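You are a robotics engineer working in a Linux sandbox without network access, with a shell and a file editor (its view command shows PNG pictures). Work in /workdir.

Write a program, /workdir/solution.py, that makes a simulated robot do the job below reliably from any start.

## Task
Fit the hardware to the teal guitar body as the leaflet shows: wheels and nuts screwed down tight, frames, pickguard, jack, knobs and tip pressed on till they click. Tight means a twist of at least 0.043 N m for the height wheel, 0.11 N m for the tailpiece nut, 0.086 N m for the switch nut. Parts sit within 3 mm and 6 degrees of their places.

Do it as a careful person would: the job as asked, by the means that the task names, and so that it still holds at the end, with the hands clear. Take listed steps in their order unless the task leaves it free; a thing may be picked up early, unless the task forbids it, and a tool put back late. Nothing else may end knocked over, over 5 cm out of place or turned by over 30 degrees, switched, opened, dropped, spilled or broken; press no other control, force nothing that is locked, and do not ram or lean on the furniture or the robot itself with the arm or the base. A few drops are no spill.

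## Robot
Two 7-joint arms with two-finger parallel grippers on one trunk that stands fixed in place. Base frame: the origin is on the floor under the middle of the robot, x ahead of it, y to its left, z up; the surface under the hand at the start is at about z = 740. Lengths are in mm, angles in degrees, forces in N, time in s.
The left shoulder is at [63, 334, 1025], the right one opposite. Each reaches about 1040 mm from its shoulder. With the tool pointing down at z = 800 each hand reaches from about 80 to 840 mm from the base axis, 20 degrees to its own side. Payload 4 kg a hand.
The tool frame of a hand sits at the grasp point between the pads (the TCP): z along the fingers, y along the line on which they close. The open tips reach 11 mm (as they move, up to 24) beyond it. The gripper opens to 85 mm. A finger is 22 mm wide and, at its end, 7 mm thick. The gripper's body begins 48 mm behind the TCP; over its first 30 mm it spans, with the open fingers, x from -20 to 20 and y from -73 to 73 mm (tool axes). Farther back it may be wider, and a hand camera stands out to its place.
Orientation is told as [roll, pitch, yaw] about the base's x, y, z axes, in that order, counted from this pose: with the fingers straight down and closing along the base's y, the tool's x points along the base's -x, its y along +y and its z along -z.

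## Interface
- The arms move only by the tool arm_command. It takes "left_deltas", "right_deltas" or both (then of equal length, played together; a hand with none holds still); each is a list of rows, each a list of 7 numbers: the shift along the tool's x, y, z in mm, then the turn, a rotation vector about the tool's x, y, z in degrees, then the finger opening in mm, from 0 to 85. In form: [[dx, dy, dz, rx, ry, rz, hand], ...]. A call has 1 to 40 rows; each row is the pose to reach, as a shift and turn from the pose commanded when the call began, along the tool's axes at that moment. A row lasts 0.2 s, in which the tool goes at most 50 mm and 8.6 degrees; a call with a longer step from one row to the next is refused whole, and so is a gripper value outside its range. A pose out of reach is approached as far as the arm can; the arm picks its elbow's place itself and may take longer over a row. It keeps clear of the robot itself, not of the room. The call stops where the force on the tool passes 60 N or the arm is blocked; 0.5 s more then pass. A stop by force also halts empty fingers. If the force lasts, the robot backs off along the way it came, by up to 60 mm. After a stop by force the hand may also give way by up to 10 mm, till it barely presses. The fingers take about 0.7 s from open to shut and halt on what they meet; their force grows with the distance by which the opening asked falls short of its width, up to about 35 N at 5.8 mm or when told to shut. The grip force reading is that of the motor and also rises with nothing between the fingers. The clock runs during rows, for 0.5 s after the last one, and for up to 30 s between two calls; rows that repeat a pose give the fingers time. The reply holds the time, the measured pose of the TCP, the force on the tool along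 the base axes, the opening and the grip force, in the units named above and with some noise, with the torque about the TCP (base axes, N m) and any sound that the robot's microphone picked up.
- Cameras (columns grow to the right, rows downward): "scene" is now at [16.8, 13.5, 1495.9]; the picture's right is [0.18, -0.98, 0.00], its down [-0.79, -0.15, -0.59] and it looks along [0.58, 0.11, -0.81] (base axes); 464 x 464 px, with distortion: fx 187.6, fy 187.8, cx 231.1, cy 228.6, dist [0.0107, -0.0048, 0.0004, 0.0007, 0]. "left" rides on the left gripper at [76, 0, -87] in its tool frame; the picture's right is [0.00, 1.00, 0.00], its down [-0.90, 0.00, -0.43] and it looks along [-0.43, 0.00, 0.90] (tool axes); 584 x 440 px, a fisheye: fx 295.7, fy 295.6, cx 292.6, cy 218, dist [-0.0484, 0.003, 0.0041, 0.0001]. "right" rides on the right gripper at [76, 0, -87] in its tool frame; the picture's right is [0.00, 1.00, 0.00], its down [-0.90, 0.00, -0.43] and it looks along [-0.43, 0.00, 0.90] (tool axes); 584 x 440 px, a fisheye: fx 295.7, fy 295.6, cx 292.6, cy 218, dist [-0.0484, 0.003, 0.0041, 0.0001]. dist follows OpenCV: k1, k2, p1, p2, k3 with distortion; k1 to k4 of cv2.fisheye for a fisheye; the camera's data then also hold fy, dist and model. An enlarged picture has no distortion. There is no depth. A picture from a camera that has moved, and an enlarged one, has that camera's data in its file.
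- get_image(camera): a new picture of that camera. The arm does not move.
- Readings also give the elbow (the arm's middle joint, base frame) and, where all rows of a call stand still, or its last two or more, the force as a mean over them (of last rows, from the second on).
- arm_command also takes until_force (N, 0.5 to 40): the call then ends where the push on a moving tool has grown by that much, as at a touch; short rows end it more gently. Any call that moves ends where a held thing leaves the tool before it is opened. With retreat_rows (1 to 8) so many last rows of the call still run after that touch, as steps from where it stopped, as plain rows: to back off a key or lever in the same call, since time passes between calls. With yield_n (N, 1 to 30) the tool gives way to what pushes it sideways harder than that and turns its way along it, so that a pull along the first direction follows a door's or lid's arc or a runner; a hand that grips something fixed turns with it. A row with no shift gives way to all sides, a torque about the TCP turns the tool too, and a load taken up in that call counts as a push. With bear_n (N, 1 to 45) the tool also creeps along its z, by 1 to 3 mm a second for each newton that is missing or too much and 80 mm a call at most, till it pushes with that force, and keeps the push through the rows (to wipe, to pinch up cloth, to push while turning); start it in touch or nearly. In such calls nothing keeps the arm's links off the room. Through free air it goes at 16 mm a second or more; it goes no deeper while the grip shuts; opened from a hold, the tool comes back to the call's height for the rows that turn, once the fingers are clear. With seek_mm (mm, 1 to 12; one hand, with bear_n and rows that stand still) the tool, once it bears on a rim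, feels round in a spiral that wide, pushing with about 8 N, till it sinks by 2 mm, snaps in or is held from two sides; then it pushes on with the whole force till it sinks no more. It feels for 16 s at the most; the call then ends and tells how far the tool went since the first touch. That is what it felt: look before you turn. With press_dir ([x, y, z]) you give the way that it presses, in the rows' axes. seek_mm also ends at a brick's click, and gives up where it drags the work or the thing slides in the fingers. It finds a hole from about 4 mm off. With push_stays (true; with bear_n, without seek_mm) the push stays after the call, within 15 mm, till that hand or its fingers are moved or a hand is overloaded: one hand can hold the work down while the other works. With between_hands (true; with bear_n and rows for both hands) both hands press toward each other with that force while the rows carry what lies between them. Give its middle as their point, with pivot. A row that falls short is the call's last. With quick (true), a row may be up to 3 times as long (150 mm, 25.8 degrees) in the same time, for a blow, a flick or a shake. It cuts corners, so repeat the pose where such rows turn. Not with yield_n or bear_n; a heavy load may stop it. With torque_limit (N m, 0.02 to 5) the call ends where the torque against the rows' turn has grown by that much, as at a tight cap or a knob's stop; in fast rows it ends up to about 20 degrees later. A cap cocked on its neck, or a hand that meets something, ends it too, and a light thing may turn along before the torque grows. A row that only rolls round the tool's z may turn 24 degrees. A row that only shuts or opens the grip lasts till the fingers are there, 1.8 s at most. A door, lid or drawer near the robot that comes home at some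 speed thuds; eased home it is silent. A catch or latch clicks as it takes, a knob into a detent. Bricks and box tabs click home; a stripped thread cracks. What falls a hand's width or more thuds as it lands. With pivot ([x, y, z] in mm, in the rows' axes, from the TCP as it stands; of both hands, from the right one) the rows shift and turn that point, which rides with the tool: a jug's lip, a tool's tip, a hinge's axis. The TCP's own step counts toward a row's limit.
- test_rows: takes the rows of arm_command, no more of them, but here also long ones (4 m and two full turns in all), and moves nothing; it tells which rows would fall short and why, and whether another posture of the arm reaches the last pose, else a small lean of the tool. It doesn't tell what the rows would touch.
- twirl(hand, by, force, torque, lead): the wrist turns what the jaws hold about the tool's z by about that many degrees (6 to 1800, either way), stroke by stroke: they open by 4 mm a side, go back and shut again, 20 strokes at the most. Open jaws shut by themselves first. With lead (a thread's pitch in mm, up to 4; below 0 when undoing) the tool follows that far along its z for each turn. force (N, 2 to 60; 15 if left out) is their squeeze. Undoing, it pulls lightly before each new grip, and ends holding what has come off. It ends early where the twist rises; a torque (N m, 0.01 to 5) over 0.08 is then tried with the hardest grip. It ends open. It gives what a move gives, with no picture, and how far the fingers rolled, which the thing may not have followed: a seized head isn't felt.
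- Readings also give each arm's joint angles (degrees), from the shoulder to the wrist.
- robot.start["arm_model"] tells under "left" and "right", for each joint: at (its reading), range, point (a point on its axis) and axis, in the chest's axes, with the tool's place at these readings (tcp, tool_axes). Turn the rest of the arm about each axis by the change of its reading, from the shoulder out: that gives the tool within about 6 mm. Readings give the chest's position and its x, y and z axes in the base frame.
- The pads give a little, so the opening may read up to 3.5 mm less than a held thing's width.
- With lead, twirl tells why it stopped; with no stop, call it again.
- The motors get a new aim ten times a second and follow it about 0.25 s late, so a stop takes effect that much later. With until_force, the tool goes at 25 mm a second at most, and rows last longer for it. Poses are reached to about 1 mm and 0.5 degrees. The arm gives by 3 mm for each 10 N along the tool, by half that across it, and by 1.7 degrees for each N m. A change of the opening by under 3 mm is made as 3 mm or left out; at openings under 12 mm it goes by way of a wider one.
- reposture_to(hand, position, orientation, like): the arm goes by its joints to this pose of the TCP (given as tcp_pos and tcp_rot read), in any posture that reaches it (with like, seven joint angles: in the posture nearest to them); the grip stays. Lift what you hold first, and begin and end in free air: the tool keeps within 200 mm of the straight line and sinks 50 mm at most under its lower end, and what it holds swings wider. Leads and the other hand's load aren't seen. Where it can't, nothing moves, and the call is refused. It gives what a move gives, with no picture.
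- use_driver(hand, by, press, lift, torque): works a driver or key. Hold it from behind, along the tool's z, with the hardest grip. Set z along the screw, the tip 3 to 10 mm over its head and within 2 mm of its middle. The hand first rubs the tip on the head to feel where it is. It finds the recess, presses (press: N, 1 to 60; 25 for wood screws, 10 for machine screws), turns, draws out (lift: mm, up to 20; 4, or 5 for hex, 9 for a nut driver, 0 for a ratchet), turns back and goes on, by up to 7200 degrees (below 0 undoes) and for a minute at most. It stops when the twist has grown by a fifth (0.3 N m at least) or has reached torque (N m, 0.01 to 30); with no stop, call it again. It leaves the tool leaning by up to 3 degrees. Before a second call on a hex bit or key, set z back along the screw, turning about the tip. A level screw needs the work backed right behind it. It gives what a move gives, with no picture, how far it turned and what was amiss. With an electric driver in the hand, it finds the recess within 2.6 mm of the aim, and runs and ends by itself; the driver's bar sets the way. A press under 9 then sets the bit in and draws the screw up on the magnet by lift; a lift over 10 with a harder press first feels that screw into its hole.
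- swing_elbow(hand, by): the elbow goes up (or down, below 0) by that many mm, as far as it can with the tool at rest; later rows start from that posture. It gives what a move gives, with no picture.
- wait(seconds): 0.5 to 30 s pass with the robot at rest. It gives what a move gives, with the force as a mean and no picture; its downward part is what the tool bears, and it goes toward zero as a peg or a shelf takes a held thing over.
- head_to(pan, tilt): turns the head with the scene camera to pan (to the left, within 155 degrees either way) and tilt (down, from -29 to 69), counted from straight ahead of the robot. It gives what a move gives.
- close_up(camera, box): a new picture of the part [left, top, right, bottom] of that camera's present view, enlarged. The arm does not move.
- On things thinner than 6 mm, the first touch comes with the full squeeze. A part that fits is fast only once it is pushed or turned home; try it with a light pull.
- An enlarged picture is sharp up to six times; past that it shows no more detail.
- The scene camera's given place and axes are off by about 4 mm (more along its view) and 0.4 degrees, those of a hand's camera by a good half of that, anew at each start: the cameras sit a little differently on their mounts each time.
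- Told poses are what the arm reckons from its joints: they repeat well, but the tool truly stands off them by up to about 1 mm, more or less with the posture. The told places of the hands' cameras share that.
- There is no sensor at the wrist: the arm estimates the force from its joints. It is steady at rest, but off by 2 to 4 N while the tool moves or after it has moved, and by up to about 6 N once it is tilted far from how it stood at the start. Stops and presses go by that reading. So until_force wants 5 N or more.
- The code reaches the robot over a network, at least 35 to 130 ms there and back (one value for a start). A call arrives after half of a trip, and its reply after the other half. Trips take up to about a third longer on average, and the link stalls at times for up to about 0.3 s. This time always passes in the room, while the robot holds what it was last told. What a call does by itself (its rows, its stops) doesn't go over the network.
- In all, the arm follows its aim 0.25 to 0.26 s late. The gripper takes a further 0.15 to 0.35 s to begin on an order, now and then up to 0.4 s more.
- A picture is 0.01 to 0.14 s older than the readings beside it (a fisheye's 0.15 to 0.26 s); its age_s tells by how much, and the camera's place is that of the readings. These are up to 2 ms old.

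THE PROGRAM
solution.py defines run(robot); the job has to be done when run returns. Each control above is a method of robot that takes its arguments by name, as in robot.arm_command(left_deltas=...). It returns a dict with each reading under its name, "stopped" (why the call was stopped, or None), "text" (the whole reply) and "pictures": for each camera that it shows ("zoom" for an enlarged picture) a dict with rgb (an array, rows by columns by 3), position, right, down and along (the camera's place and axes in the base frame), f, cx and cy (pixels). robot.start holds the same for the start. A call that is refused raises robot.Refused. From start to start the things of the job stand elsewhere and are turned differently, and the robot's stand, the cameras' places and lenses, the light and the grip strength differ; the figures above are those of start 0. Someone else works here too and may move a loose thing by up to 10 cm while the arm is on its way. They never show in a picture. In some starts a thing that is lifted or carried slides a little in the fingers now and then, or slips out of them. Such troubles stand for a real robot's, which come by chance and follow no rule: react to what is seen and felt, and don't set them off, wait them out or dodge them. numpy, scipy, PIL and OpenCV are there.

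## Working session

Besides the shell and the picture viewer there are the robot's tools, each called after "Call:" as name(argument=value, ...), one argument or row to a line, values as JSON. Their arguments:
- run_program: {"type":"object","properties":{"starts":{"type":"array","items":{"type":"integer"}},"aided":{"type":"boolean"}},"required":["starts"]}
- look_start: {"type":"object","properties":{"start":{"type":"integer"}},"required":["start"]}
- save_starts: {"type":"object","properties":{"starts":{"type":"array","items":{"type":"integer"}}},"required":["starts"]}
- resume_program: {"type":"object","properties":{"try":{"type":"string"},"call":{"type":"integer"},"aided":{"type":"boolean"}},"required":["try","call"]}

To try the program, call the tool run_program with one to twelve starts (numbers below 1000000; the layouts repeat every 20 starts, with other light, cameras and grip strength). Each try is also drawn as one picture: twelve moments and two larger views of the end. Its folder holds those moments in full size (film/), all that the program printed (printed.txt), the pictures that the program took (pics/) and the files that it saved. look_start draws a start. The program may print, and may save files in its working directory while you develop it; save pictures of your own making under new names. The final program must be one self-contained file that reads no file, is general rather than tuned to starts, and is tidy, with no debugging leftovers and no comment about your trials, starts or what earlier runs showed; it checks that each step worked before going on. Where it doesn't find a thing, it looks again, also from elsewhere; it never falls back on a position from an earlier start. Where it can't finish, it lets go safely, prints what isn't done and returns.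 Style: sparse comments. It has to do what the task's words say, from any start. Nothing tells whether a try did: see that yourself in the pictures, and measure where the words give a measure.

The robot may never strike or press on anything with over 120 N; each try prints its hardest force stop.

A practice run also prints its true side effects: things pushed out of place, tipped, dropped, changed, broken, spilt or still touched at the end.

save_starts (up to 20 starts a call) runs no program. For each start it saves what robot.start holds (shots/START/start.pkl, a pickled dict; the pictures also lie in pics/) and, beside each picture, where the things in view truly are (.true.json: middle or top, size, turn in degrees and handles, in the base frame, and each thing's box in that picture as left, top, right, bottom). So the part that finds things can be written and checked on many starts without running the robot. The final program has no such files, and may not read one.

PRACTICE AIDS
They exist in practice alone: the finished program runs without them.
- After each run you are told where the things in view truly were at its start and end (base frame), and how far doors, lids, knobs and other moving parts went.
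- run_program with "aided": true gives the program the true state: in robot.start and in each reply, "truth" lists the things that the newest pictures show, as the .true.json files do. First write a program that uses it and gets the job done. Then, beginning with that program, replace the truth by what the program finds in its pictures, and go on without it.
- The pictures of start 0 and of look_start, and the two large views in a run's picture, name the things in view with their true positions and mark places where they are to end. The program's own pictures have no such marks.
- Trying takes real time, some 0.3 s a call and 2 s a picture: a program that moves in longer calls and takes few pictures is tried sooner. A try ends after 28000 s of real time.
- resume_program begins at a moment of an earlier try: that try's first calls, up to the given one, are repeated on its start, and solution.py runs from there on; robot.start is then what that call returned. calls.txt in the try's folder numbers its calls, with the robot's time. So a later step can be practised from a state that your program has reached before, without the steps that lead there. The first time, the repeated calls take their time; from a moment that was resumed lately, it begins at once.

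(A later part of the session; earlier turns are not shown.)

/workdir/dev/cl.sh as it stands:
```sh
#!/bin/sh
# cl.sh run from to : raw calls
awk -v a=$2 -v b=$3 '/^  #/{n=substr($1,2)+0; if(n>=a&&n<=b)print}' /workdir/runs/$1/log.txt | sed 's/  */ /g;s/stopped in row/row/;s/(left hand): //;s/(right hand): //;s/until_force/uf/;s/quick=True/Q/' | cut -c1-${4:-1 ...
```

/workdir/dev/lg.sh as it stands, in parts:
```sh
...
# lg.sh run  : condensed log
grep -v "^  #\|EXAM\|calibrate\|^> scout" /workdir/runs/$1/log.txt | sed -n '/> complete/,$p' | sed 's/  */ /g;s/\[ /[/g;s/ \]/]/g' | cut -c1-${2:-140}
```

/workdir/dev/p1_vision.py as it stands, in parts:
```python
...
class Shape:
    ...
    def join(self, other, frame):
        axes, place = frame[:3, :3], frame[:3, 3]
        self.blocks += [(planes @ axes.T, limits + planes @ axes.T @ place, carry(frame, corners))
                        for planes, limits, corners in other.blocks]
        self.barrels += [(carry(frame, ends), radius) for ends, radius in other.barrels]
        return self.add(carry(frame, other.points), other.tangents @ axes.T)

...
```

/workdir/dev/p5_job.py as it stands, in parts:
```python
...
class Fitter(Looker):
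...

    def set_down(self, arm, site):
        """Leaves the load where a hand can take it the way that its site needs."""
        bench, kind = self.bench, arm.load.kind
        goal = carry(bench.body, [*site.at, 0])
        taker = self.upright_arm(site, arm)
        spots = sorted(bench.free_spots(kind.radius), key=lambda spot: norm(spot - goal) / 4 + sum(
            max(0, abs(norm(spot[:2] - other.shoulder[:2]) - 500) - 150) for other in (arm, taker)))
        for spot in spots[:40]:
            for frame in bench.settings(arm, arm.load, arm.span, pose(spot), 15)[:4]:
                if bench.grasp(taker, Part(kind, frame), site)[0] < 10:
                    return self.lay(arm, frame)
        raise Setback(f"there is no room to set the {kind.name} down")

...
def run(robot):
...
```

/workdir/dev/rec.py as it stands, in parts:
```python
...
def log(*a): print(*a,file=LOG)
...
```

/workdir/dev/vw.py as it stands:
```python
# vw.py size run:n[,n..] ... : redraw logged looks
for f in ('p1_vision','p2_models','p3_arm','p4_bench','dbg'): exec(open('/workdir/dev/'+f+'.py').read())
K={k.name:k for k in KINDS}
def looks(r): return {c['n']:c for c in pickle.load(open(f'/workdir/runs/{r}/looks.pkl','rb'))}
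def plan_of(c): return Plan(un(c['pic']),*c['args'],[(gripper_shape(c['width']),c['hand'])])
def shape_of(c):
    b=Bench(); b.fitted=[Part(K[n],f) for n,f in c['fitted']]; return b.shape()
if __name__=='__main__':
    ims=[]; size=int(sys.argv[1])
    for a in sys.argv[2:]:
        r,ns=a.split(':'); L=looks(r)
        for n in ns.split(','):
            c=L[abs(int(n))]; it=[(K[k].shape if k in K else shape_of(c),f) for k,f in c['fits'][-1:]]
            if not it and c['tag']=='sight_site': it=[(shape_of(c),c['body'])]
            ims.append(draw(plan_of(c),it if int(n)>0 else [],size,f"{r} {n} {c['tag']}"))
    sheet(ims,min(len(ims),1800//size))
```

Call:
run_program(
  starts=[0,2,9,15],
  aided=true,
)

```text
start 0: the program ran to its end; ended at 2070 s after 1029 calls; force stops 0; side effects: none; picture: runs/021_start0/film.png
truly, at the start (base frame, mm): cream pickup middle [462.0, -229.0, 753.0], turned -96.0 degrees; black pickup middle [444.0, -316.0, 753.0], turned -84.0 degrees; guitar bridge middle [613.0, 358.0, 747.0], turned -91.0 degrees; tailpiece middle [621.0, 493.0, 748.0], turned 108.0 degrees; control plate middle [723.0, 450.0, 753.0], turned -79.0 degrees; switch ring middle [721.0, -400.0, 753.0], turned -97.0 degrees; pickup frame middle [642.0, -227.0, 744.0], turned -104.0 degrees; pickup frame middle [647.0, -310.0, 744.0], turned -99.0 degrees; height wheel middle [505.0, 376.0, 744.0], turned 58.0 degrees; tailpiece nut middle [435.0, 623.0, 747.0], turned -80.0 degrees; height wheel middle [765.0, 323.0, 744.0], turned 90.0 degrees; tailpiece nut middle [576.0, 557.0, 747.0], turned -78.0 degrees; gold dome knob middle [441.0, 389.0, 749.0], turned 102.0 degrees; gold dome knob middle [491.0, 487.0, 749.0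], turned 94.0 degrees; gold dome knob middle [527.0, 561.0, 749.0], turned 73.0 degrees; gold dome knob middle [541.0, 327.0, 749.0], turned 147.0 degrees
truly, at the end (base frame, mm): cream pickup middle [598.0, 33.0, 788.0], turned -90.0 degrees; black pickup middle [598.0, -53.0, 788.0], turned -90.0 degrees; guitar bridge middle [598.0, 82.0, 804.0], turned -90.0 degrees; tailpiece middle [599.0, 132.0, 798.0], turned 89.0 degrees; control plate middle [496.0, 158.0, 788.0], turned 90.0 degrees; pickup frame middle [598.0, 32.0, 791.0], turned -89.0 degrees; pickup frame middle [598.0, -54.0, 791.0], turned -90.0 degrees; height wheel middle [635.0, 82.0, 793.0], turned 28.0 degrees; tailpiece nut middle [639.0, 132.0, 803.0], turned -160.0 degrees; height wheel middle [561.0, 82.0, 793.0], turned 60.0 degrees; tailpiece nut middle [557.0, 132.0, 803.0], turned -137.0 degrees; gold dome knob middle [495.0, 136.0, 799.0], turned 73.0 degrees; gold dome knob middle [495.0, 180.0, 799.0], turned 63.0 degrees; gold dome knob middle [495.0, 224.0, 799.0], turned 29.0 degrees; gold dome knob middle [495.0, 92.0, 799.0], turned 133.0 degrees; switch nut middle [686.0, -65.0, 793.0], turned -57.0 degrees
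SKIPPED jack@(75.0, 128.0) the jack did not slide into its place
SKIPPED switch tip@(88.0, -147.0) the switch tip did not slide into its place

start 2: the program ran to its end; ended at 2134 s after 938 calls; force stops 0; side effects: none; picture: runs/021_start2/film.png
truly, at the start (base frame, mm): cream pickup middle [394.0, -153.0, 753.0], turned 103.0 degrees; black pickup middle [314.0, -163.0, 753.0], turned 163.0 degrees; guitar bridge middle [427.0, 664.0, 747.0], turned 69.0 degrees; tailpiece middle [454.0, 434.0, 748.0], turned -89.0 degrees; control plate middle [623.0, 504.0, 753.0], turned -79.0 degrees; switch ring middle [652.0, -286.0, 753.0], turned -58.0 degrees; pickup frame middle [542.0, -153.0, 744.0], turned 168.0 degrees; pickup frame middle [502.0, -285.0, 744.0], turned -168.0 degrees; height wheel middle [388.0, 532.0, 744.0], turned 175.0 degrees; tailpiece nut middle [826.0, 481.0, 747.0], turned -49.0 degrees; height wheel middle [332.0, 560.0, 744.0], turned -41.0 degrees; tailpiece nut middle [343.0, 495.0, 747.0], turned -35.0 degrees; gold dome knob middle [556.0, 632.0, 749.0], turned 133.0 degrees; gold dome knob middle [307.0, 333.0, 749.0], turned -11.0 degrees; gold dome knob middle [422.0, 479.0, 749.0], turned 112.0 degrees; gold dome knob middle [484.0, 593.0, 749.0], turned 31.0 degrees
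truly, at the end (base frame, mm): cream pickup middle [501.0, 132.0, 788.0], turned 89.0 degrees; black pickup middle [500.0, 45.0, 788.0], turned 89.0 degrees; guitar bridge middle [502.0, 181.0, 804.0], turned 90.0 degrees; tailpiece middle [503.0, 231.0, 798.0], turned -91.0 degrees; control plate middle [400.0, 258.0, 788.0], turned -91.0 degrees; switch ring middle [589.0, 33.0, 788.0], turned -33.0 degrees; pickup frame middle [501.0, 131.0, 791.0], turned 89.0 degrees; pickup frame middle [500.0, 45.0, 791.0], turned -91.0 degrees; height wheel middle [465.0, 182.0, 793.0], turned 129.0 degrees; tailpiece nut middle [544.0, 231.0, 811.0], turned -61.0 degrees; height wheel middle [539.0, 181.0, 793.0], turned -102.0 degrees; tailpiece nut middle [462.0, 232.0, 803.0], turned -105.0 degrees; gold dome knob middle [400.0, 280.0, 799.0], turned 87.0 degrees; gold dome knob middle [401.0, 324.0, 799.0], turned -11.0 degrees; gold dome knob middle [399.0, 192.0, 799.0], turned 66.0 degrees; gold dome knob middle [400.0, 236.0, 799.0], turned -15.0 degrees
SKIPPED tailpiece nut@(-41.0, 50.0) the hand met something while turning the tailpiece nut
SKIPPED tailpiece nut@(41.0, 50.0) the fingers met something beside the tailpiece nut
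SKIPPED jack@(75.0, 128.0) the jack did not slide into its place
SKIPPED switch tip@(88.0, -147.0) the switch tip did not slide into its place

start 9: the program ran to its end; ended at 1647 s after 840 calls; force stops 0; side effects: none; picture: runs/021_start9/film.png
truly, at the start (base frame, mm): cream pickup middle [415.0, -266.0, 753.0], turned -179.0 degrees; black pickup middle [344.0, -254.0, 753.0], turned -176.0 degrees; guitar bridge middle [480.0, 604.0, 747.0], turned -7.0 degrees; tailpiece middle [357.0, 528.0, 748.0], turned -85.0 degrees; control plate middle [621.0, 502.0, 753.0], turned -60.0 degrees; switch ring middle [712.0, -207.0, 753.0], turned -109.0 degrees; pickup frame middle [490.0, -162.0, 744.0], turned -87.0 degrees; pickup frame middle [521.0, -246.0, 744.0], turned -60.0 degrees; height wheel middle [535.0, 591.0, 744.0], turned 116.0 degrees; tailpiece nut middle [486.0, 531.0, 747.0], turned -169.0 degrees; height wheel middle [363.0, 476.0, 744.0], turned -100.0 degrees; tailpiece nut middle [354.0, 438.0, 747.0], turned 107.0 degrees; gold dome knob middle [710.0, 544.0, 749.0], turned -86.0 degrees; gold dome knob middle [528.0, 407.0, 749.0], turned 31.0 degrees; gold dome knob middle [445.0, 454.0, 749.0], turned -117.0 degrees; gold dome knob middle [401.0, 428.0, 749.0], turned -146.0 degrees
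truly, at the end (base frame, mm): cream pickup middle [494.0, 84.0, 788.0], turned -88.0 degrees; black pickup middle [496.0, -2.0, 788.0], turned 91.0 degrees; guitar bridge middle [493.0, 134.0, 804.0], turned -89.0 degrees; tailpiece middle [492.0, 184.0, 798.0], turned -90.0 degrees; control plate middle [389.0, 207.0, 788.0], turned -89.0 degrees; switch ring middle [584.0, -11.0, 788.0], turned -75.0 degrees; pickup frame middle [494.0, 84.0, 791.0], turned -89.0 degrees; pickup frame middle [495.0, -2.0, 791.0], turned -89.0 degrees; height wheel middle [530.0, 135.0, 793.0], turned 72.0 degrees; tailpiece nut middle [533.0, 185.0, 803.0], turned 121.0 degrees; height wheel middle [456.0, 134.0, 793.0], turned -160.0 degrees; tailpiece nut middle [451.0, 183.0, 803.0], turned 45.0 degrees; gold dome knob middle [387.0, 274.0, 799.0], turned -120.0 degrees; gold dome knob middle [389.0, 186.0, 799.0], turned 2.0 degrees; gold dome knob middle [388.0, 230.0, 799.0], turned -176.0 degrees; gold dome knob middle [390.0, 142.0, 799.0], turned 153.0 degrees
SKIPPED tailpiece nut@(41.0, 50.0) the hand met something while turning the tailpiece nut
SKIPPED jack@(75.0, 128.0) the jack did not slide into its place
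SKIPPED switch tip@(88.0, -147.0) the switch tip did not slide into its place

start 15: the program ran to its end; ended at 2408 s after 1100 calls; force stops 0; side effects: none; picture: runs/021_start15/film.png
truly, at the start (base frame, mm): cream pickup middle [438.0, -481.0, 753.0], turned -125.0 degrees; black pickup middle [447.0, -352.0, 753.0], turned -70.0 degrees; guitar bridge middle [373.0, 251.0, 747.0], turned -26.0 degrees; tailpiece middle [484.0, 316.0, 748.0], turned 163.0 degrees; control plate middle [697.0, 327.0, 753.0], turned -85.0 degrees; switch ring middle [689.0, -494.0, 753.0], turned -104.0 degrees; pickup frame middle [556.0, -418.0, 744.0], turned -87.0 degrees; pickup frame middle [841.0, -321.0, 744.0], turned 6.0 degrees; height wheel middle [543.0, 501.0, 744.0], turned 136.0 degrees; tailpiece nut middle [397.0, 388.0, 747.0], turned 82.0 degrees; height wheel middle [564.0, 246.0, 744.0], turned -138.0 degrees; tailpiece nut middle [583.0, 295.0, 747.0], turned -7.0 degrees; gold dome knob middle [362.0, 143.0, 749.0], turned 128.0 degrees; gold dome knob middle [490.0, 231.0, 749.0], turned -129.0 degrees; gold dome knob middle [493.0, 402.0, 749.0], turned -174.0 degrees; gold dome knob middle [421.0, 326.0, 749.0], turned -67.0 degrees
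truly, at the end (base frame, mm): cream pickup middle [549.0, -68.0, 788.0], turned -90.0 degrees; black pickup middle [548.0, -154.0, 788.0], turned -90.0 degrees; guitar bridge middle [549.0, -18.0, 804.0], turned -90.0 degrees; tailpiece middle [549.0, 32.0, 798.0], turned 89.0 degrees; control plate middle [446.0, 58.0, 788.0], turned 90.0 degrees; switch ring middle [636.0, -165.0, 788.0], turned -115.0 degrees; pickup frame middle [548.0, -68.0, 791.0], turned -90.0 degrees; pickup frame middle [548.0, -154.0, 791.0], turned 90.0 degrees; height wheel middle [585.0, -18.0, 793.0], turned 75.0 degrees; tailpiece nut middle [590.0, 32.0, 803.0], turned 20.0 degrees; tailpiece nut middle [508.0, 32.0, 803.0], turned -57.0 degrees; gold dome knob middle [445.0, -8.0, 799.0], turned 127.0 degrees; gold dome knob middle [446.0, 36.0, 799.0], turned -159.0 degrees; gold dome knob middle [446.0, 124.0, 799.0], turned 155.0 degrees; gold dome knob middle [446.0, 80.0, 799.0], turned -96.0 degrees; switch nut middle [636.0, -165.0, 793.0], turned 141.0 degrees
SKIPPED height wheel@(37.0, 0.0) the height wheel did not get tight
SKIPPED jack@(75.0, 128.0) the jack did not slide into its place
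SKIPPED switch tip@(88.0, -147.0) the switch tip did not slide into its place
FAILED
```

```bash
cd /workdir; cat > dev/sm.py <<'EOF'
# sm.py run.. : one line per step
import sys,re,glob
for r in sys.argv[1:]:
  for d in sorted(glob.glob(f'/workdir/runs/{r}*' if '_' not in r else f'/workdir/runs/{r}')):
    print('==',d.split('/')[-1]); out=[]; n=0
    for l in open(d+'/log.txt'):
        w=l.split()
        if l.startswith('  #'): n=w[0][1:]
        if l.startswith('> complete'): out.append([f"{n}:"+l[11:].split('@')[0].split()[-1]])
        elif not out: continue
        elif l.startswith('  TWIST'): out[-1].append(f'{float(w[1])*100:.0f}')
        elif l.startswith('  LOCAL'): out[-1].append('.')
        elif l.startswith('  FOOT'): out[-1].append('z%.1f'%float(re.findall(r'-?\d+\.\d*',l)[2]))
        elif l.startswith('!!'): out[-1].append('!'+w[1]+'#'+n)
        elif l.startswith('> ') and w[1] in('set_down','seek','sweep','rescue'): out[-1].append(w[1].upper())
        elif ' inspect ' in l and 'LOOK' in l: out[-1].append('i'+l.split(':')[1][2:4])
        for h in re.findall('snap|pop|crack|thud',l if l.startswith('  #') else ''): out and out[-1].append(h)
    print(' | '.join(' '.join(o).replace('. ','.') for o in out))
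EOF
python3 dev/sm.py 021
```

```text
== 021_start0
89:tailpiece .z2.5 i80 | 110:wheel .z4.4 10 13 i79 | 139:wheel .z4.3 15 14 i80 | 168:bridge .z9.8 i80 | 187:nut .z16.6 14 14 i81 | 220:nut .z16.3 !screw#239 2 17 6 7 10 9 22 22 i80 | 279:pickup .z-11.9 i79 | 298:pickup .z-12.3 i85 | 318:pickguard .z7.6 snap i87 | 341:frame ..z1.3 snap i83 | 373:frame ...z1.4 snap i80 | 414:jack SET_DOWN z-4.2 ...!insert#465 ...!insert#493 ...!insert#521 z-48.1 | 529:plate ..z2.0 i77 | 557:knob ...!insert#592 ...z3.7 snap i76 | 626:knob .z3.9 snap i74 | 649:knob ...!insert#684 ...z4.0 snap i72 | 718:knob ...!insert#753 ...z3.8 snap i72 | 787:ring ..z2.5 i83 | 817:nut .z8.1 -2 5 4 0 6 5 5 7 -3 4 9 7 !screw#888 5 7 5 8 5 18 7 18 24 i74 | 930:tip ...!insert#965 ...!insert#993 ...!insert#1021 z-44.3
== 021_start15
88:tailpiece .z2.9 i82 | 108:wheel ..z4.1 8 12 i79 | 146:wheel .z4.5 1 -0 4 -2 1 2 -1 3 -0 0 -0 0 !screw#215 2 2 1 1 -0 2 -0 2 0 0 -0 -4 !screw#268 2 2 2 1 -0 3 1 -0 0 1 -4 0 !screw#321 | 322:bridge .z10.4 i84 | 340:nut .z16.2 1 -0 0 -3 7 -2 -4 8 10 15 14 i82 | 409:nut !pick#417 SEEK !pick#423 .z16.6 18 12 21 14 i80 | 465:pickup .z-12.1 i81 | 485:pickup .z-12.1 i84 | 504:pickguard .z7.5 snap i86 | 527:frame .z1.2 snap i85 | 550:frame SET_DOWN z-46.5 .z1.4 snap i81 | 587:jack ...!insert#622 ...!insert#650 ...!insert#678 z-51.1 | 687:plate !insert#700 .z2.0 i82 | 712:knob ...!insert#747 ...!insert#775 ...z3.6 snap i74 | 809:knob ...z3.9 snap i74 | 850:knob .z3.7 snap i73 | 873:knob ...z4.0 snap i73 | 914:ring .z4.6 i81 | 935:nut .z7.4 -2 6 5 -0 7 3 3 5 8 12 17 i75 | 1002:tip ...!insert#1037 ...!insert#1065 ...!insert#1093 z-33.2 !lay#1100
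== 021_start2
80:tailpiece .z3.3 i81 | 101:wheel .z4.7 7 11 i80 | 130:wheel .z4.5 5 6 8 i81 | 162:bridge .z10.2 i82 | 181:nut ..z16.6 7 -0 -0 -2 5 8 1 14 11 14 5 13 !screw#260 7 12 12 20 6 2 6 5 11 2 0 !screw#312 7 16 -2 -1 6 -1 1 -6 !screw#354 | 356:nut .z17.0 !screw#374 !screw#377 !screw#380 | 381:pickup .z-12.1 i82 | 400:pickup .z-12.0 i86 | 419:pickguard .z7.5 snap i88 | 442:frame .z1.1 snap i86 | 465:frame .z1.4 snap i85 | 488:jack ...!insert#524 ...!insert#552 ...!insert#580 z-47.6 | 588:plate .z2.0 i82 | 606:knob .z4.1 snap i72 | 629:knob .z3.9 snap i72 | 652:knob .z3.7 snap i71 | 675:knob .z3.9 snap i73 | 698:ring .z1.4 i84 | 718:nut .z8.0 -1 -5 -8 4 -1 10 3 8 7 12 -0 5 !screw#787 10 5 5 15 10 2 11 6 8 6 22 11 i78 | 838:tip ...!insert#873 ...!insert#901 ...!insert#929 z-43.9
== 021_start9
77:tailpiece .z2.9 i82 | 98:wheel .z4.9 2 3 7 -1 6 5 10 9 i80 | 148:wheel !pick#156 SEEK !pick#162 .z4.2 19 15 i79 | 192:bridge .z10.2 i84 | 211:nut .z16.6 !screw#230 -0 11 8 8 19 19 i82 | 263:nut .z16.5 1 4 1 4 -2 2 !screw#314 !screw#317 !screw#322 | 323:pickup .z-12.0 i77 | 341:pickup .z-11.8 i82 | 360:pickguard ..z7.5 snap i84 | 392:frame .z1.4 snap i81 | 415:frame .z1.8 snap i78 | 438:jack ...!insert#473 ...!insert#501 ...!insert#529 z-46.3 | 538:plate .z2.5 i83 | 556:knob .z3.4 snap i74 | 579:knob ...z4.0 snap i73 | 620:knob ...z3.5 snap i72 | 661:knob .z3.6 snap i73 | 684:ring .z2.9 i80 | 704:nut .z7.9 2 16 11 i71 | 739:tip ...!insert#774 ...!insert#802 ...!insert#830 z-43.2
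```

View /workdir/runs/021_start0/film.png

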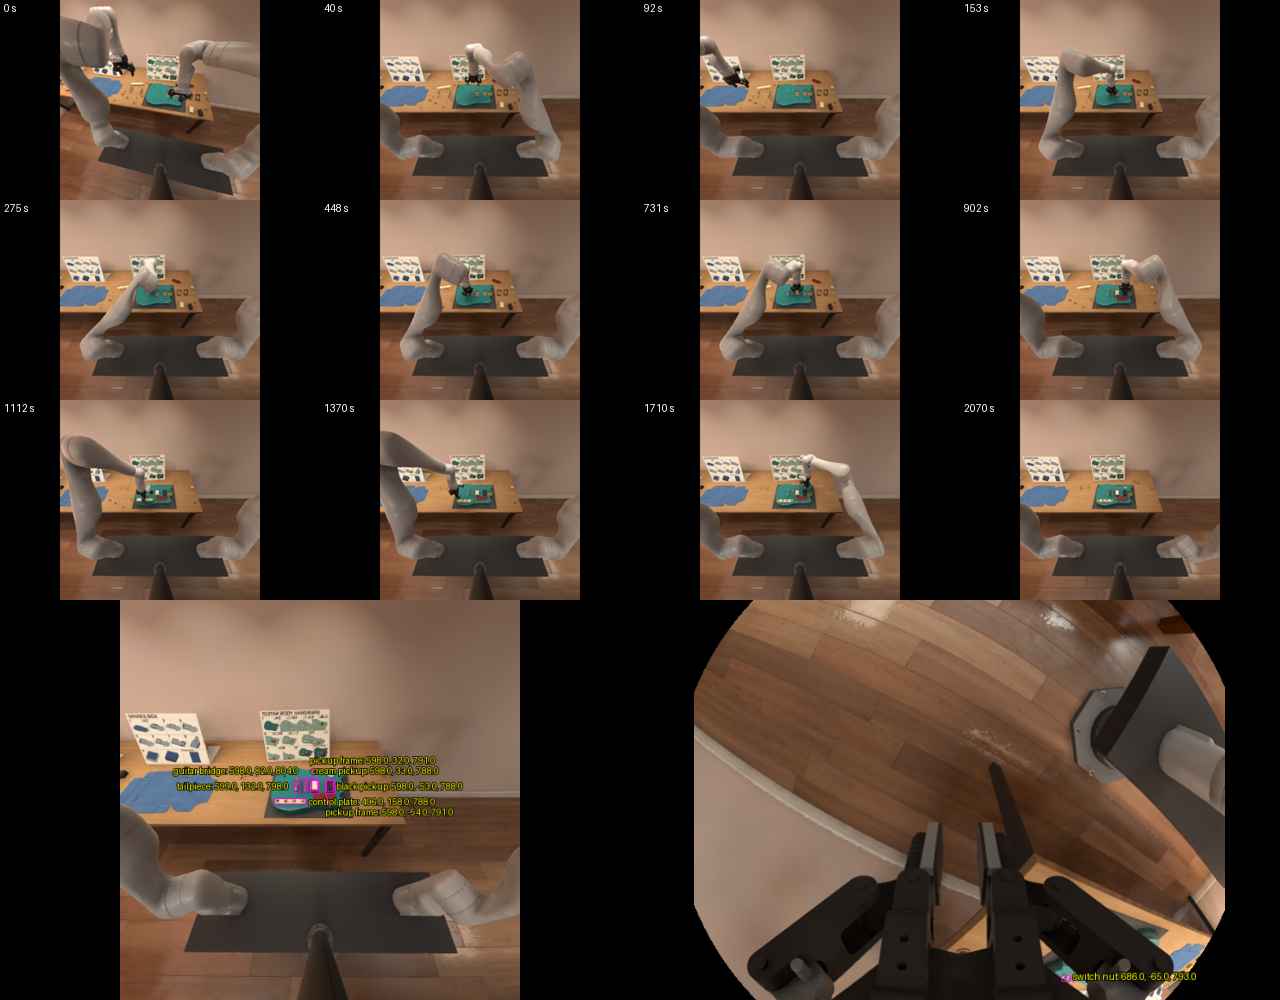

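```bash
cd /workdir; cat > dev/tc.sh <<'EOF'
#!/bin/sh
# tc.sh run from to : touches with held frames
awk -v a=$2 -v b=$3 '/^  #/{n=substr($1,2)+0} (n>=a&&n<=b&&(/until_force/||/HELD/||/LOCAL/||/examine/))' /workdir/runs/$1/log.txt | sed 's/  */ /g;s/stopped in row/row/;s/(left hand): //;s/(right hand): //;s/until_force/uf/;s/q7.*ez [0-9]*//;s/\[ /[/g' | cut -c1-${4:-150}
EOF
chmod +x dev/tc.sh; dev/tc.sh 021_start9 438 473; dev/tc.sh 021_start0 557 625; dev/tc.sh 021_start9 739 774; python3 dev/vw.py 360 021_start9:$(grep "LOOK" runs/021_start9/log.txt | awk '$2>438&&$2<462||$2>739&&$2<764{printf "%s,",$2}' | sed 's/,$//')
```

```text
 LOOK 442 examine jacck:0.78 heiel:0.65 fit 0.76 [530.39 -321.51 740. ] [0. 0. 0.] tone [0.09 0.17 0.15]
 #444 1013.4 r 6r w28 uf=9 > 525.1 -318.8 778.7 | 0.1 14.9 150.0 F -1.5 1.5 1.2 Mz 0.07 w 27.9 0.1 
 LOCAL [-0. -0. -0.] [0. -0. 0.]
 HELD [4.26 -0.05 -39.95] [19.54 -5.37 -148.85]
 #454 1030.2 r 13r w0 uf=7 > 560.5 260.3 822.9 | -0.1 15.1 -148.2 F -1.1 1.0 1.3 Mz 0.04 w 16.1 34.0  row 11 TOUCH
 LOCAL [-0.07 -0.27 0. ] [0. 0. 0.]
 HELD [4.35 0.1 -39.95] [19.61 -5.4 -148.87]
 #463 1040.9 r 13r w0 uf=7 > 560.4 260.7 822.6 | 0.3 15.0 -148.1 F 1.0 -1.6 0.5 Mz 0.25 w 15.6 34.0  row 10 TOUCH
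 LOCAL [0. -0. -0.] [0. -0. 0.]
 HELD [4.21 0.18 -39.94] [19.66 -5.45 -148.9 ]
 #472 1052.1 r 13r w0 uf=7 > 560.1 260.5 821.0 | 0.0 15.3 -148.2 F 0.5 -0.2 -2.2 Mz 0.36 w 15.6 33.9  row 11 TOUCH
 LOOK 561 examine knoob:0.67 taiut:0.60 fit 0.83 [540.16 327.61 740. ] [0. 0. -0.] tone [-0.26 0.33 0.83]
 #563 1139.6 l 7r w31 uf=9 > 540.8 328.1 768.2 | 0.1 0.2 119.9 F -0.1 2.2 1.0 Mz 0.06 w 30.9 0.1 
 LOCAL [0.01 -0.24 -0. ] [0. 0. -0.]
 HELD [0.78 0.13 -28.12] [-0.03 0.14 -119.91]
 #573 1154.0 l 14r w0 uf=7 > 495.1 91.8 826.9 | -0.1 -0.4 104.7 F 0.4 0.3 1.2 Mz 0.02 w 18.9 34.7  row 9 TOUCH
 LOCAL [0.23 -0.15 -0. ] [0. 0. -0.]
 HELD [0.77 0.12 -28.13] [0.01 0.13 -119.92]
 #582 1164.4 l 14r w0 uf=7 > 495.5 91.7 827.4 | 0.0 0.1 105.2 F 1.0 3.5 1.0 Mz 0.21 w 18.9 35.2  row 8 TOUCH
 LOCAL [0.31 -0.14 -0. ] [0. 0. -0.]
 HELD [0.99 0.07 -28.14] [-0.03 0.15 -119.92]
 #591 1174.8 l 14r w0 uf=7 > 495.0 91.5 827.2 | -0.2 -0.3 104.7 F 0.7 3.2 2.2 Mz 0.06 w 18.9 34.9  row 8 TOUCH
 LOCAL [0.23 -0.21 -0. ] [0. -0. -0.]
 HELD [0.87 0.05 -28.14] [-0.04 0.17 -119.93]
 #601 1186.4 l 14r w0 uf=7 > 495.4 91.6 827.8 | -0.3 0.0 104.7 F 0.6 0.7 2.5 Mz 0.02 w 18.9 35.0  row 8 TOUCH
 LOCAL [0.1 -0.23 -0. ] [0. 0. -0.]
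 HELD [0.82 0.08 -28.15] [-0.04 0.17 -119.94]
 #610 1197.2 l 14r w0 uf=7 > 495.3 92.0 827.0 | -0.2 -0.1 104.7 F 0.2 2.7 0.2 Mz 0.14 w 18.9 34.7  row 9 TOUCH
 LOCAL [0.28 -0.16 -0. ] [0. -0. 0.]
 HELD [0.84 0.12 -28.16] [-0.06 0.17 -119.94]
 #619 1208.9 l 14r w0 uf=7 > 494.9 91.8 818.9 | 0.3 -0.2 105.2 F 0.7 3.1 1.5 Mz 0.19 w 18.9 35.1  row 14 TOUCH
 #623 1217.1 l 26r w0 uf=30 > 494.7 92.1 832.4 | -0.5 0.1 105.2 F 0.5 2.4 2.2 Mz 0.05 w 0.0 28.6  heard: snap row 17 TOUCH
 LOOK 743 examine swiip:0.65 heiel:0.33 fit 0.74 [460.61 -328.31 740. ] [-0. 0. -0.] tone [-0.43 0.82 1.15]
 #745 1522.6 r 7r w23 uf=9 > 460.1 -328.4 769.5 | 0.2 0.1 -119.9 F 0.0 -0.5 -0.1 Mz 0.04 w 22.9 0.0 
 LOCAL [0.07 0.3 -0. ] [-0. 0. 0.]
 HELD [0.56 -0.13 -29.31] [-0.31 0.12 119.91]
 #755 1537.1 r 14r w0 uf=7 > 583.7 -10.7 836.1 | 0.2 0.2 -104.6 F -0.4 0.3 0.6 Mz 0.11 w 10.8 33.6  row 10 TOUCH
 LOCAL [0.09 0.3 -0. ] [-0. -0. -0.]
 HELD [0.61 -0.06 -29.32] [-0.37 0.1 119.91]
 #764 1547.2 r 14r w0 uf=7 > 583.6 -10.7 836.8 | 0.1 0.1 -104.6 F -0.8 0.0 0.9 Mz 0.01 w 10.8 33.8  row 9 TOUCH
 LOCAL [0.08 0.42 -0. ] [-0. 0. -0.]
 HELD [0.63 -0.06 -29.33] [-0.43 0.08 119.92]
 #773 1557.7 r 14r w0 uf=7 > 583.3 -10.6 835.8 | 0.7 0.1 -104.4 F -0.5 -1.5 0.8 Mz -0.03 w 10.8 33.8  row 11 TOUCH
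```

View /workdir/pics/t.png

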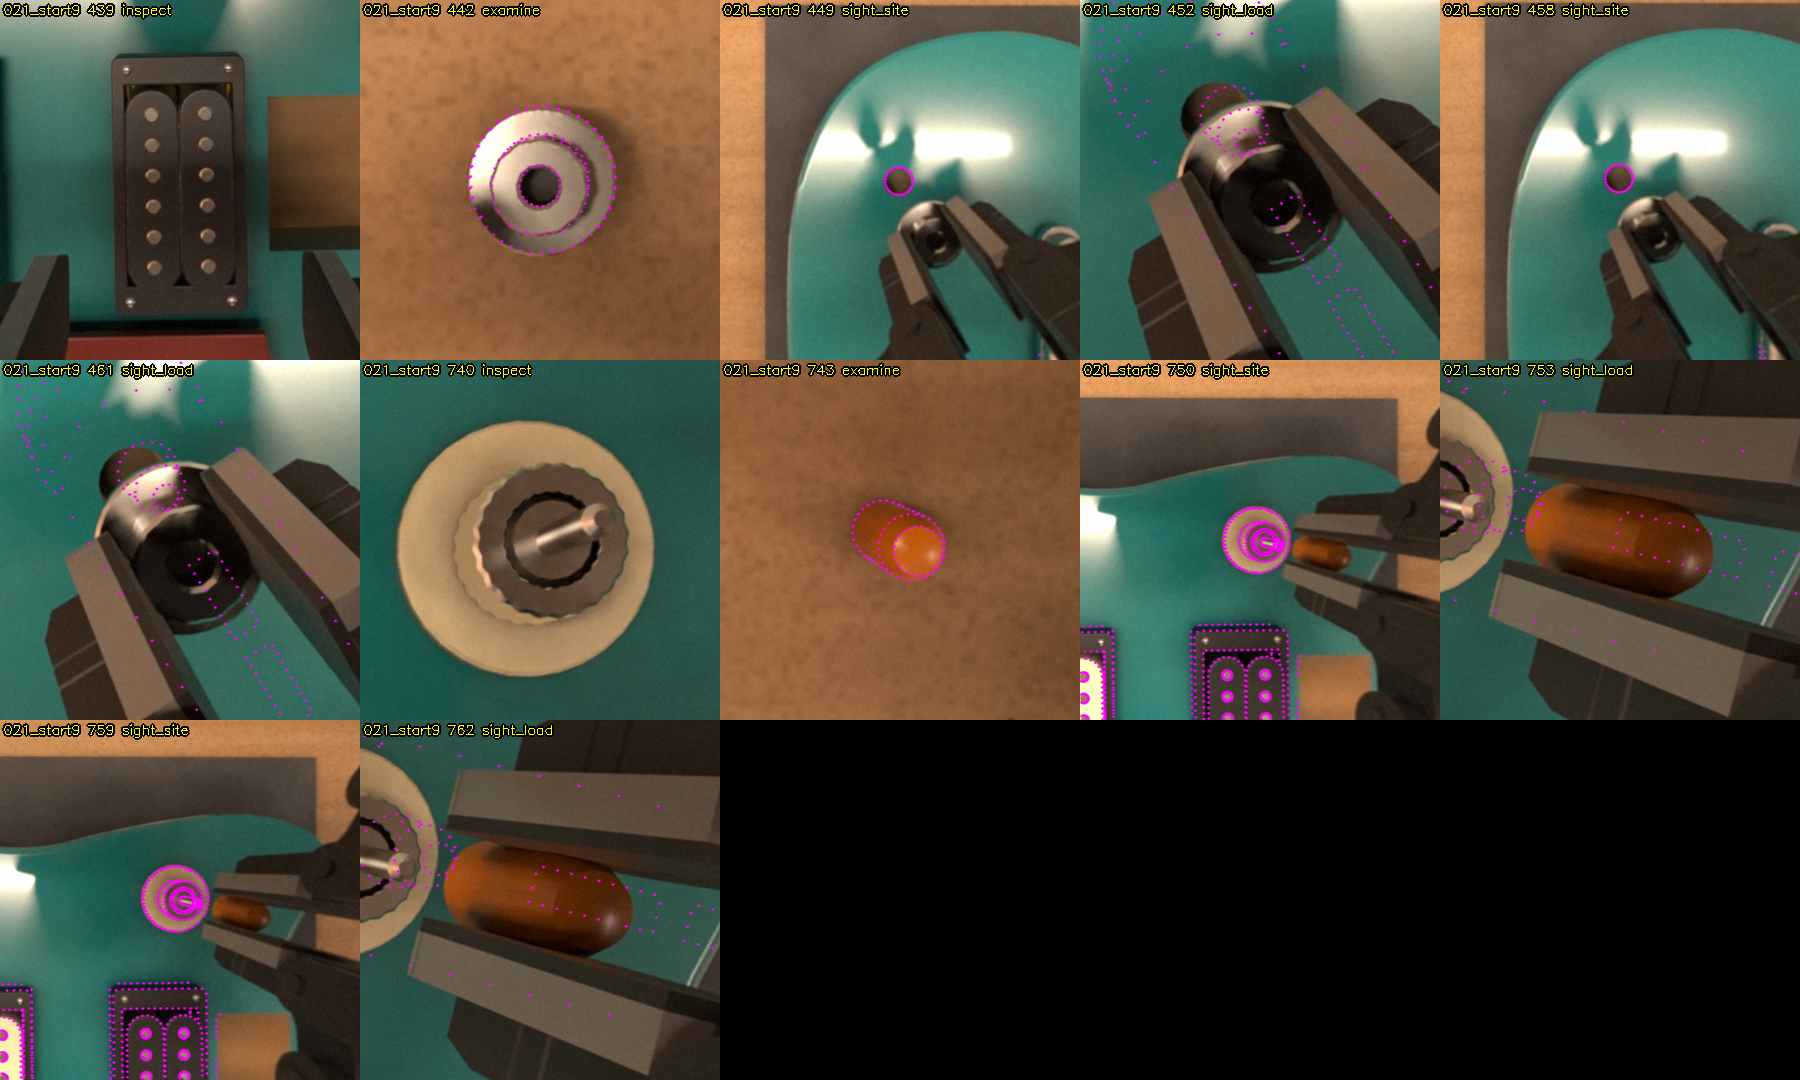

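```bash
cd /workdir; dev/cl.sh 021_start15 162 190 130; echo; dev/cl.sh 021_start0 838 926 130 | grep -v "Q >" | head -50
```

```text
 #162 259.8 l 22r w0 uf=7 > 584.9 -18.0 816.6 | -0.2 0.0 -165.0 F 0.5 1.9 0.4 Mz -0.05 w 17.2 34.8 q7 -25.7 ez 1224 row 19 TOUCH
 #163 261.2 l 2r w24 > 584.9 -18.0 816.6 | -0.2 0.0 -165.0 F 1.3 1.5 0.0 Mz -0.06 w 23.6 0.2 q7 -25.7 ez 1224
 #164 264.1 l 11r w24 > 585.9 -18.3 838.6 | 0.1 0.1 -105.3 F -0.3 1.7 1.5 Mz -0.15 w 23.6 0.0 q7 -82.1 ez 1214
 #165 265.9 l 6r w24 uf=9 > 585.0 -18.0 814.9 | 0.1 0.1 -104.8 F 0.7 0.5 2.2 Mz -0.08 w 23.6 0.1 q7 -81.8 ez 1204
 #166 280.1 l 40r w24 Q > 585.2 -18.0 815.1 | 0.0 0.0 -104.8 F 0.0 0.9 0.4 Mz -0.05 w 24.0 0.1 q7 -81.6 ez 1203
 #167 295.3 l 40r w24 Q > 585.4 -18.3 815.4 | 0.1 -0.1 -104.7 F 0.8 1.6 0.1 Mz -0.03 w 24.0 0.0 q7 -81.7 ez 1203
 #168 310.7 l 40r w24 Q > 585.4 -17.8 815.8 | 0.0 -0.1 -104.7 F -0.7 0.4 0.3 Mz 0.01 w 24.4 0.1 q7 -81.5 ez 1203
 #169 313.5 l 9r w13 > 585.2 -18.2 815.2 | -0.1 -0.1 -128.7 F 0.7 1.2 -0.3 Mz -0.04 w 17.6 17.1 q7 -59.5 ez 1212
 #170 315.0 l 2r w24 > 585.2 -18.2 815.3 | -0.1 -0.1 -128.7 F 0.8 1.2 -0.4 Mz -0.05 w 24.0 0.0 q7 -59.5 ez 1212
 #171 316.0 l 2r w24 Q > 585.5 -18.0 815.1 | 0.0 0.0 -104.5 F 1.2 0.9 -0.9 Mz 0.11 w 24.0 0.2 q7 -81.8 ez 1202
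 #172 323.5 l 20r w24 Q > 585.3 -18.4 815.8 | -0.1 0.1 -104.8 F 0.6 2.5 -0.6 Mz 0.06 w 24.4 0.2 q7 -82.5 ez 1206
 #173 326.3 l 9r w13 > 585.0 -18.2 815.1 | -0.2 0.2 -128.7 F 0.0 2.2 0.2 Mz 0.08 w 17.6 17.0 q7 -60.5 ez 1216
 #174 327.8 l 2r w24 > 585.0 -18.2 815.2 | -0.2 0.2 -128.7 F 0.1 1.9 0.3 Mz 0.08 w 24.0 0.1 q7 -60.6 ez 1216
 #175 328.8 l 2r w24 Q > 585.0 -18.2 814.7 | -0.1 0.2 -104.9 F 0.6 0.4 -1.0 Mz 0.16 w 24.0 0.2 q7 -82.3 ez 1205
 #176 336.2 l 20r w24 Q > 585.1 -17.9 814.8 | 0.0 0.0 -104.9 F 0.6 -0.2 0.7 Mz -0.06 w 24.4 0.0 q7 -82.0 ez 1206
 #177 339.2 l 9r w12 > 585.0 -18.2 814.7 | -0.1 0.0 -128.9 F 0.6 1.5 0.4 Mz 0.06 w 17.6 20.3 q7 -60.1 ez 1216
 #178 340.6 l 2r w24 > 585.0 -18.2 814.7 | -0.1 0.0 -128.9 F 0.9 1.4 0.3 Mz 0.02 w 24.0 0.2 q7 -60.1 ez 1216
 #179 341.6 l 2r w24 Q > 585.1 -18.3 814.6 | 0.0 0.0 -104.7 F 1.3 1.3 0.0 Mz -0.07 w 23.6 0.1 q7 -82.3 ez 1206
 #180 349.3 l 20r w24 Q > 585.6 -18.1 815.2 | 0.0 0.1 -104.8 F 1.1 0.5 0.4 Mz -0.04 w 24.4 0.1 q7 -82.2 ez 1205
 #181 352.1 l 9r w12 > 584.9 -18.3 814.6 | -0.2 0.1 -128.6 F 0.0 1.7 0.7 Mz 0.09 w 17.6 20.7 q7 -60.4 ez 1215
 #182 353.6 l 2r w24 > 585.0 -18.3 814.7 | -0.1 0.1 -129.1 F -0.1 2.0 0.8 Mz 0.11 w 23.6 0.0 q7 -60.0 ez 1215
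 #183 354.6 l 2r w24 Q > 584.7 -18.2 814.9 | -0.2 0.2 -104.8 F 0.2 0.2 -0.1 Mz 0.0 w 24.0 0.0 q7 -82.4 ez 1205
 #184 362.4 l 20r w24 Q > 585.5 -18.0 814.8 | 0.0 0.0 -104.8 F 0.9 0.5 0.2 Mz -0.07 w 24.4 0.0 q7 -82.2 ez 1205
 #185 365.2 l 9r w12 > 585.3 -17.8 814.5 | -0.1 0.1 -128.9 F 0.3 1.3 0.2 Mz -0.03 w 17.6 20.8 q7 -60.1 ez 1215
 #186 366.6 l 2r w24 > 585.3 -17.8 814.6 | -0.1 0.1 -128.9 F 0.2 1.0 0.2 Mz -0.04 w 23.6 0.0 q7 -60.1 ez 1215
 #187 367.6 l 2r w24 Q > 584.9 -17.6 814.6 | -0.1 0.1 -104.8 F 1.3 1.3 1.3 Mz 0.14 w 23.6 0.2 q7 -82.2 ez 1205
 #188 375.3 l 20r w24 Q > 585.5 -18.1 815.2 | -0.1 0.0 -104.8 F 0.9 0.8 -0.1 Mz 0.0 w 24.4 0.0 q7 -82.2 ez 1205
 #189 378.1 l 9r w11 > 585.2 -18.0 814.8 | -0.1 0.0 -129.0 F 0.6 1.5 0.1 Mz -0.02 w 17.6 20.4 q7 -59.9 ez 1216
 #190 379.5 l 2r w24 > 585.2 -18.1 814.9 | -0.1 0.0 -129.0 F 0.6 1.3 0.0 Mz -0.04 w 23.6 0.0 q7 -59.9 ez 1216

 #843 1604.3 r 9r w11 > 686.4 -64.5 814.5 | -0.1 0.0 -69.5 F -0.9 0.6 -1.8 Mz -0.04 w 19.1 27.4 q7 73.5 ez 1181
 #844 1605.5 r 2r w26 > 686.4 -64.5 814.5 | -0.1 0.0 -69.5 F -0.9 0.5 -1.9 Mz -0.02 w 25.6 0.1 q7 73.5 ez 1181
 #847 1618.0 r 9r w11 > 686.6 -64.6 814.8 | -0.1 0.0 -69.3 F -0.2 -1.5 0.4 Mz 0.03 w 19.5 26.3 q7 72.5 ez 1176
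 #848 1619.4 r 2r w26 > 686.6 -64.6 814.8 | -0.1 0.0 -69.3 F -1.0 -0.7 0.4 Mz -0.02 w 25.6 0.0 q7 72.5 ez 1176
 #851 1631.5 r 9r w10 > 686.4 -64.1 814.5 | 0.0 0.0 -69.4 F -0.4 -1.8 0.1 Mz 0.05 w 19.5 28.4 q7 71.3 ez 1172
 #852 1632.9 r 2r w26 > 686.4 -64.1 814.5 | 0.0 0.0 -69.5 F -0.4 -2.2 0.0 Mz 0.01 w 25.6 0.0 q7 71.2 ez 1172
 #855 1645.0 r 9r w10 > 686.4 -64.2 814.7 | 0.0 0.1 -69.3 F 0.4 1.1 0.1 Mz -0.09 w 19.5 29.4 q7 71.6 ez 1172
 #856 1646.2 r 2r w26 > 686.4 -64.2 814.7 | 0.0 0.1 -69.3 F 0.2 0.0 0.2 Mz -0.09 w 25.6 0.0 q7 71.5 ez 1172
 #859 1658.4 r 9r w10 > 686.4 -64.5 814.7 | 0.0 0.1 -69.4 F 0.0 -2.0 -0.1 Mz -0.01 w 19.5 33.7 q7 71.4 ez 1172
 #860 1659.8 r 2r w26 > 686.3 -64.5 814.6 | 0.0 0.1 -69.4 F 0.3 -1.8 -1.1 Mz -0.07 w 26.5 0.1 q7 71.3 ez 1172
 #863 1672.1 r 9r w9 > 686.3 -64.5 814.5 | 0.0 0.1 -69.4 F -1.5 0.0 0.2 Mz -0.05 w 19.5 33.9 q7 71.4 ez 1172
 #864 1673.3 r 2r w26 > 686.2 -64.5 814.4 | 0.0 0.1 -69.5 F -1.5 0.3 -0.9 Mz -0.1 w 25.6 0.0 q7 71.4 ez 1172
 #867 1685.4 r 9r w9 > 686.3 -64.3 814.0 | -0.2 -0.1 -69.1 F -1.2 -0.7 -0.4 Mz 0.11 w 19.5 34.6 q7 71.8 ez 1171
 #868 1686.8 r 2r w26 > 686.3 -64.2 814.0 | -0.2 -0.1 -69.2 F -1.4 -1.0 -0.4 Mz 0.06 w 25.6 0.0 q7 71.7 ez 1171
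 #871 1699.3 r 9r w9 > 686.5 -64.4 814.4 | 0.0 0.0 -69.4 F 0.7 3.3 -2.1 Mz -0.02 w 19.5 34.8 q7 71.3 ez 1171
 #872 1700.5 r 2r w26 > 686.5 -64.4 814.5 | 0.0 0.0 -69.4 F -0.7 1.3 -1.9 Mz -0.09 w 25.6 0.0 q7 71.3 ez 1172
 #875 1712.8 r 9r w8 > 686.3 -64.4 814.8 | -0.1 0.1 -69.2 F 0.5 1.3 1.5 Mz -0.17 w 19.9 34.7 q7 71.7 ez 1171
 #876 1714.2 r 2r w26 > 686.3 -64.4 814.7 | -0.1 0.1 -69.2 F -0.3 0.3 1.1 Mz -0.14 w 25.6 0.0 q7 71.6 ez 1171
 #879 1726.5 r 9r w8 > 686.4 -64.2 814.3 | 0.0 -0.1 -69.3 F 1.0 3.9 0.4 Mz 0.0 w 19.9 35.0 q7 71.3 ez 1171
 #880 1727.9 r 2r w26 > 686.3 -64.7 815.0 | 0.0 -0.1 -69.3 F -0.1 1.8 0.0 Mz -0.04 w 25.6 0.0 q7 71.3 ez 1172
 #883 1740.0 r 9r w8 > 686.4 -64.7 815.2 | 0.0 0.1 -69.2 F 1.6 0.7 -0.5 Mz -0.06 w 19.9 34.4 q7 71.5 ez 1172
 #884 1741.4 r 2r w26 > 686.2 -64.6 815.0 | 0.0 0.1 -69.2 F 1.0 0.7 -0.4 Mz -0.15 w 25.6 0.0 q7 71.4 ez 1172
 #886 1745.2 r 9r w7 > 686.1 -64.2 815.0 | -0.1 -0.1 -69.1 F -0.2 3.4 1.1 Mz 0.03 w 19.9 35.2 q7 71.1 ez 1168
 #887 1746.6 r 2r w26 > 686.1 -64.2 815.0 | -0.1 -0.1 -69.1 F -0.2 2.3 1.4 Mz -0.04 w 25.6 0.1 q7 71.1 ez 1168
 #889 1749.1 r 4r w26 > 686.0 -64.7 855.1 | 0.0 0.0 -45.3 F -0.5 -0.1 -1.3 Mz -0.11 w 25.6 0.1 q7 94.9 ez 1177
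 #890 1750.5 r 4r w26 > 686.0 -64.3 838.4 | 0.0 0.0 -45.3 F 0.7 -0.8 0.0 Mz -0.02 w 25.6 0.0 q7 94.2 ez 1171
 #891 1752.3 r 6r w26 uf=9 > 686.3 -64.4 814.1 | 0.0 0.0 -45.4 F -0.3 -0.3 -1.8 Mz -0.08 w 25.6 0.0 q7 93.6 ez 1161
 #897 1835.5 r 9r w11 > 686.2 -64.2 814.6 | -0.1 0.0 -69.2 F -0.1 1.3 0.3 Mz 0.08 w 19.9 29.5 q7 72.4 ez 1175
 #898 1836.9 r 2r w26 > 686.3 -64.4 814.6 | -0.2 0.0 -69.2 F -0.8 0.1 0.3 Mz 0.03 w 26.0 0.0 q7 72.4 ez 1175
 #901 1849.1 r 9r w11 > 686.5 -64.6 814.4 | -0.3 0.0 -69.1 F -0.6 -0.8 -2.1 Mz 0.07 w 19.9 28.7 q7 73.3 ez 1177
 #902 1850.3 r 2r w26 > 686.5 -64.6 814.4 | -0.3 0.0 -69.6 F -0.3 -0.8 -2.3 Mz 0.0 w 26.0 0.0 q7 72.9 ez 1177
 #905 1862.4 r 9r w10 > 686.3 -64.4 814.5 | -0.1 -0.1 -69.3 F 0.7 -0.5 -1.4 Mz -0.12 w 19.9 28.8 q7 73.5 ez 1181
 #906 1863.8 r 2r w26 > 686.3 -64.4 814.5 | -0.1 -0.1 -69.3 F 0.3 -0.5 -1.3 Mz -0.17 w 26.0 0.1 q7 73.5 ez 1181
 #909 1876.5 r 9r w10 > 686.4 -64.8 814.6 | -0.1 0.2 -69.3 F 0.2 -0.2 -0.4 Mz 0.06 w 19.9 29.5 q7 73.1 ez 1179
 #910 1877.9 r 2r w26 > 686.5 -64.8 814.7 | -0.1 0.1 -69.3 F 0.3 0.4 -1.3 Mz -0.02 w 26.0 0.2 q7 73.1 ez 1179
 #913 1890.3 r 9r w10 > 686.5 -64.6 814.9 | -0.3 -0.1 -69.3 F -1.6 -1.0 0.8 Mz -0.12 w 19.9 34.3 q7 73.7 ez 1180
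 #914 1891.7 r 2r w26 > 686.5 -64.6 814.9 | -0.3 -0.1 -69.3 F -2.0 -0.5 0.3 Mz -0.17 w 26.0 0.0 q7 73.7 ez 1180
 #917 1904.2 r 9r w9 > 686.4 -64.4 814.5 | -0.1 -0.2 -69.2 F -0.8 2.0 -0.6 Mz 0.03 w 19.9 34.2 q7 72.7 ez 1177
 #918 1905.5 r 2r w26 > 686.5 -64.4 814.6 | -0.1 -0.2 -69.2 F -0.3 1.8 -1.5 Mz -0.15 w 26.0 0.1 q7 72.7 ez 1177
 #920 1909.5 r 9r w9 > 686.4 -64.2 814.8 | -0.2 -0.1 -69.4 F -0.9 0.0 -0.7 Mz 0.04 w 19.9 32.1 q7 72.3 ez 1175
 #921 1910.6 r 2r w26 > 686.4 -64.2 814.8 | -0.2 -0.1 -69.4 F -0.8 -0.5 -0.7 Mz -0.03 w 26.0 0.1 q7 72.3 ez 1175
 #924 1922.8 r 9r w9 > 686.5 -64.4 814.9 | -0.4 0.0 -69.1 F -1.0 0.5 0.0 Mz 0.07 w 19.9 34.2 q7 71.9 ez 1170
 #925 1924.2 r 2r w26 > 686.6 -64.4 815.0 | -0.4 0.0 -69.7 F -1.0 0.1 0.1 Mz -0.11 w 26.0 0.0 q7 71.4 ez 1170
```

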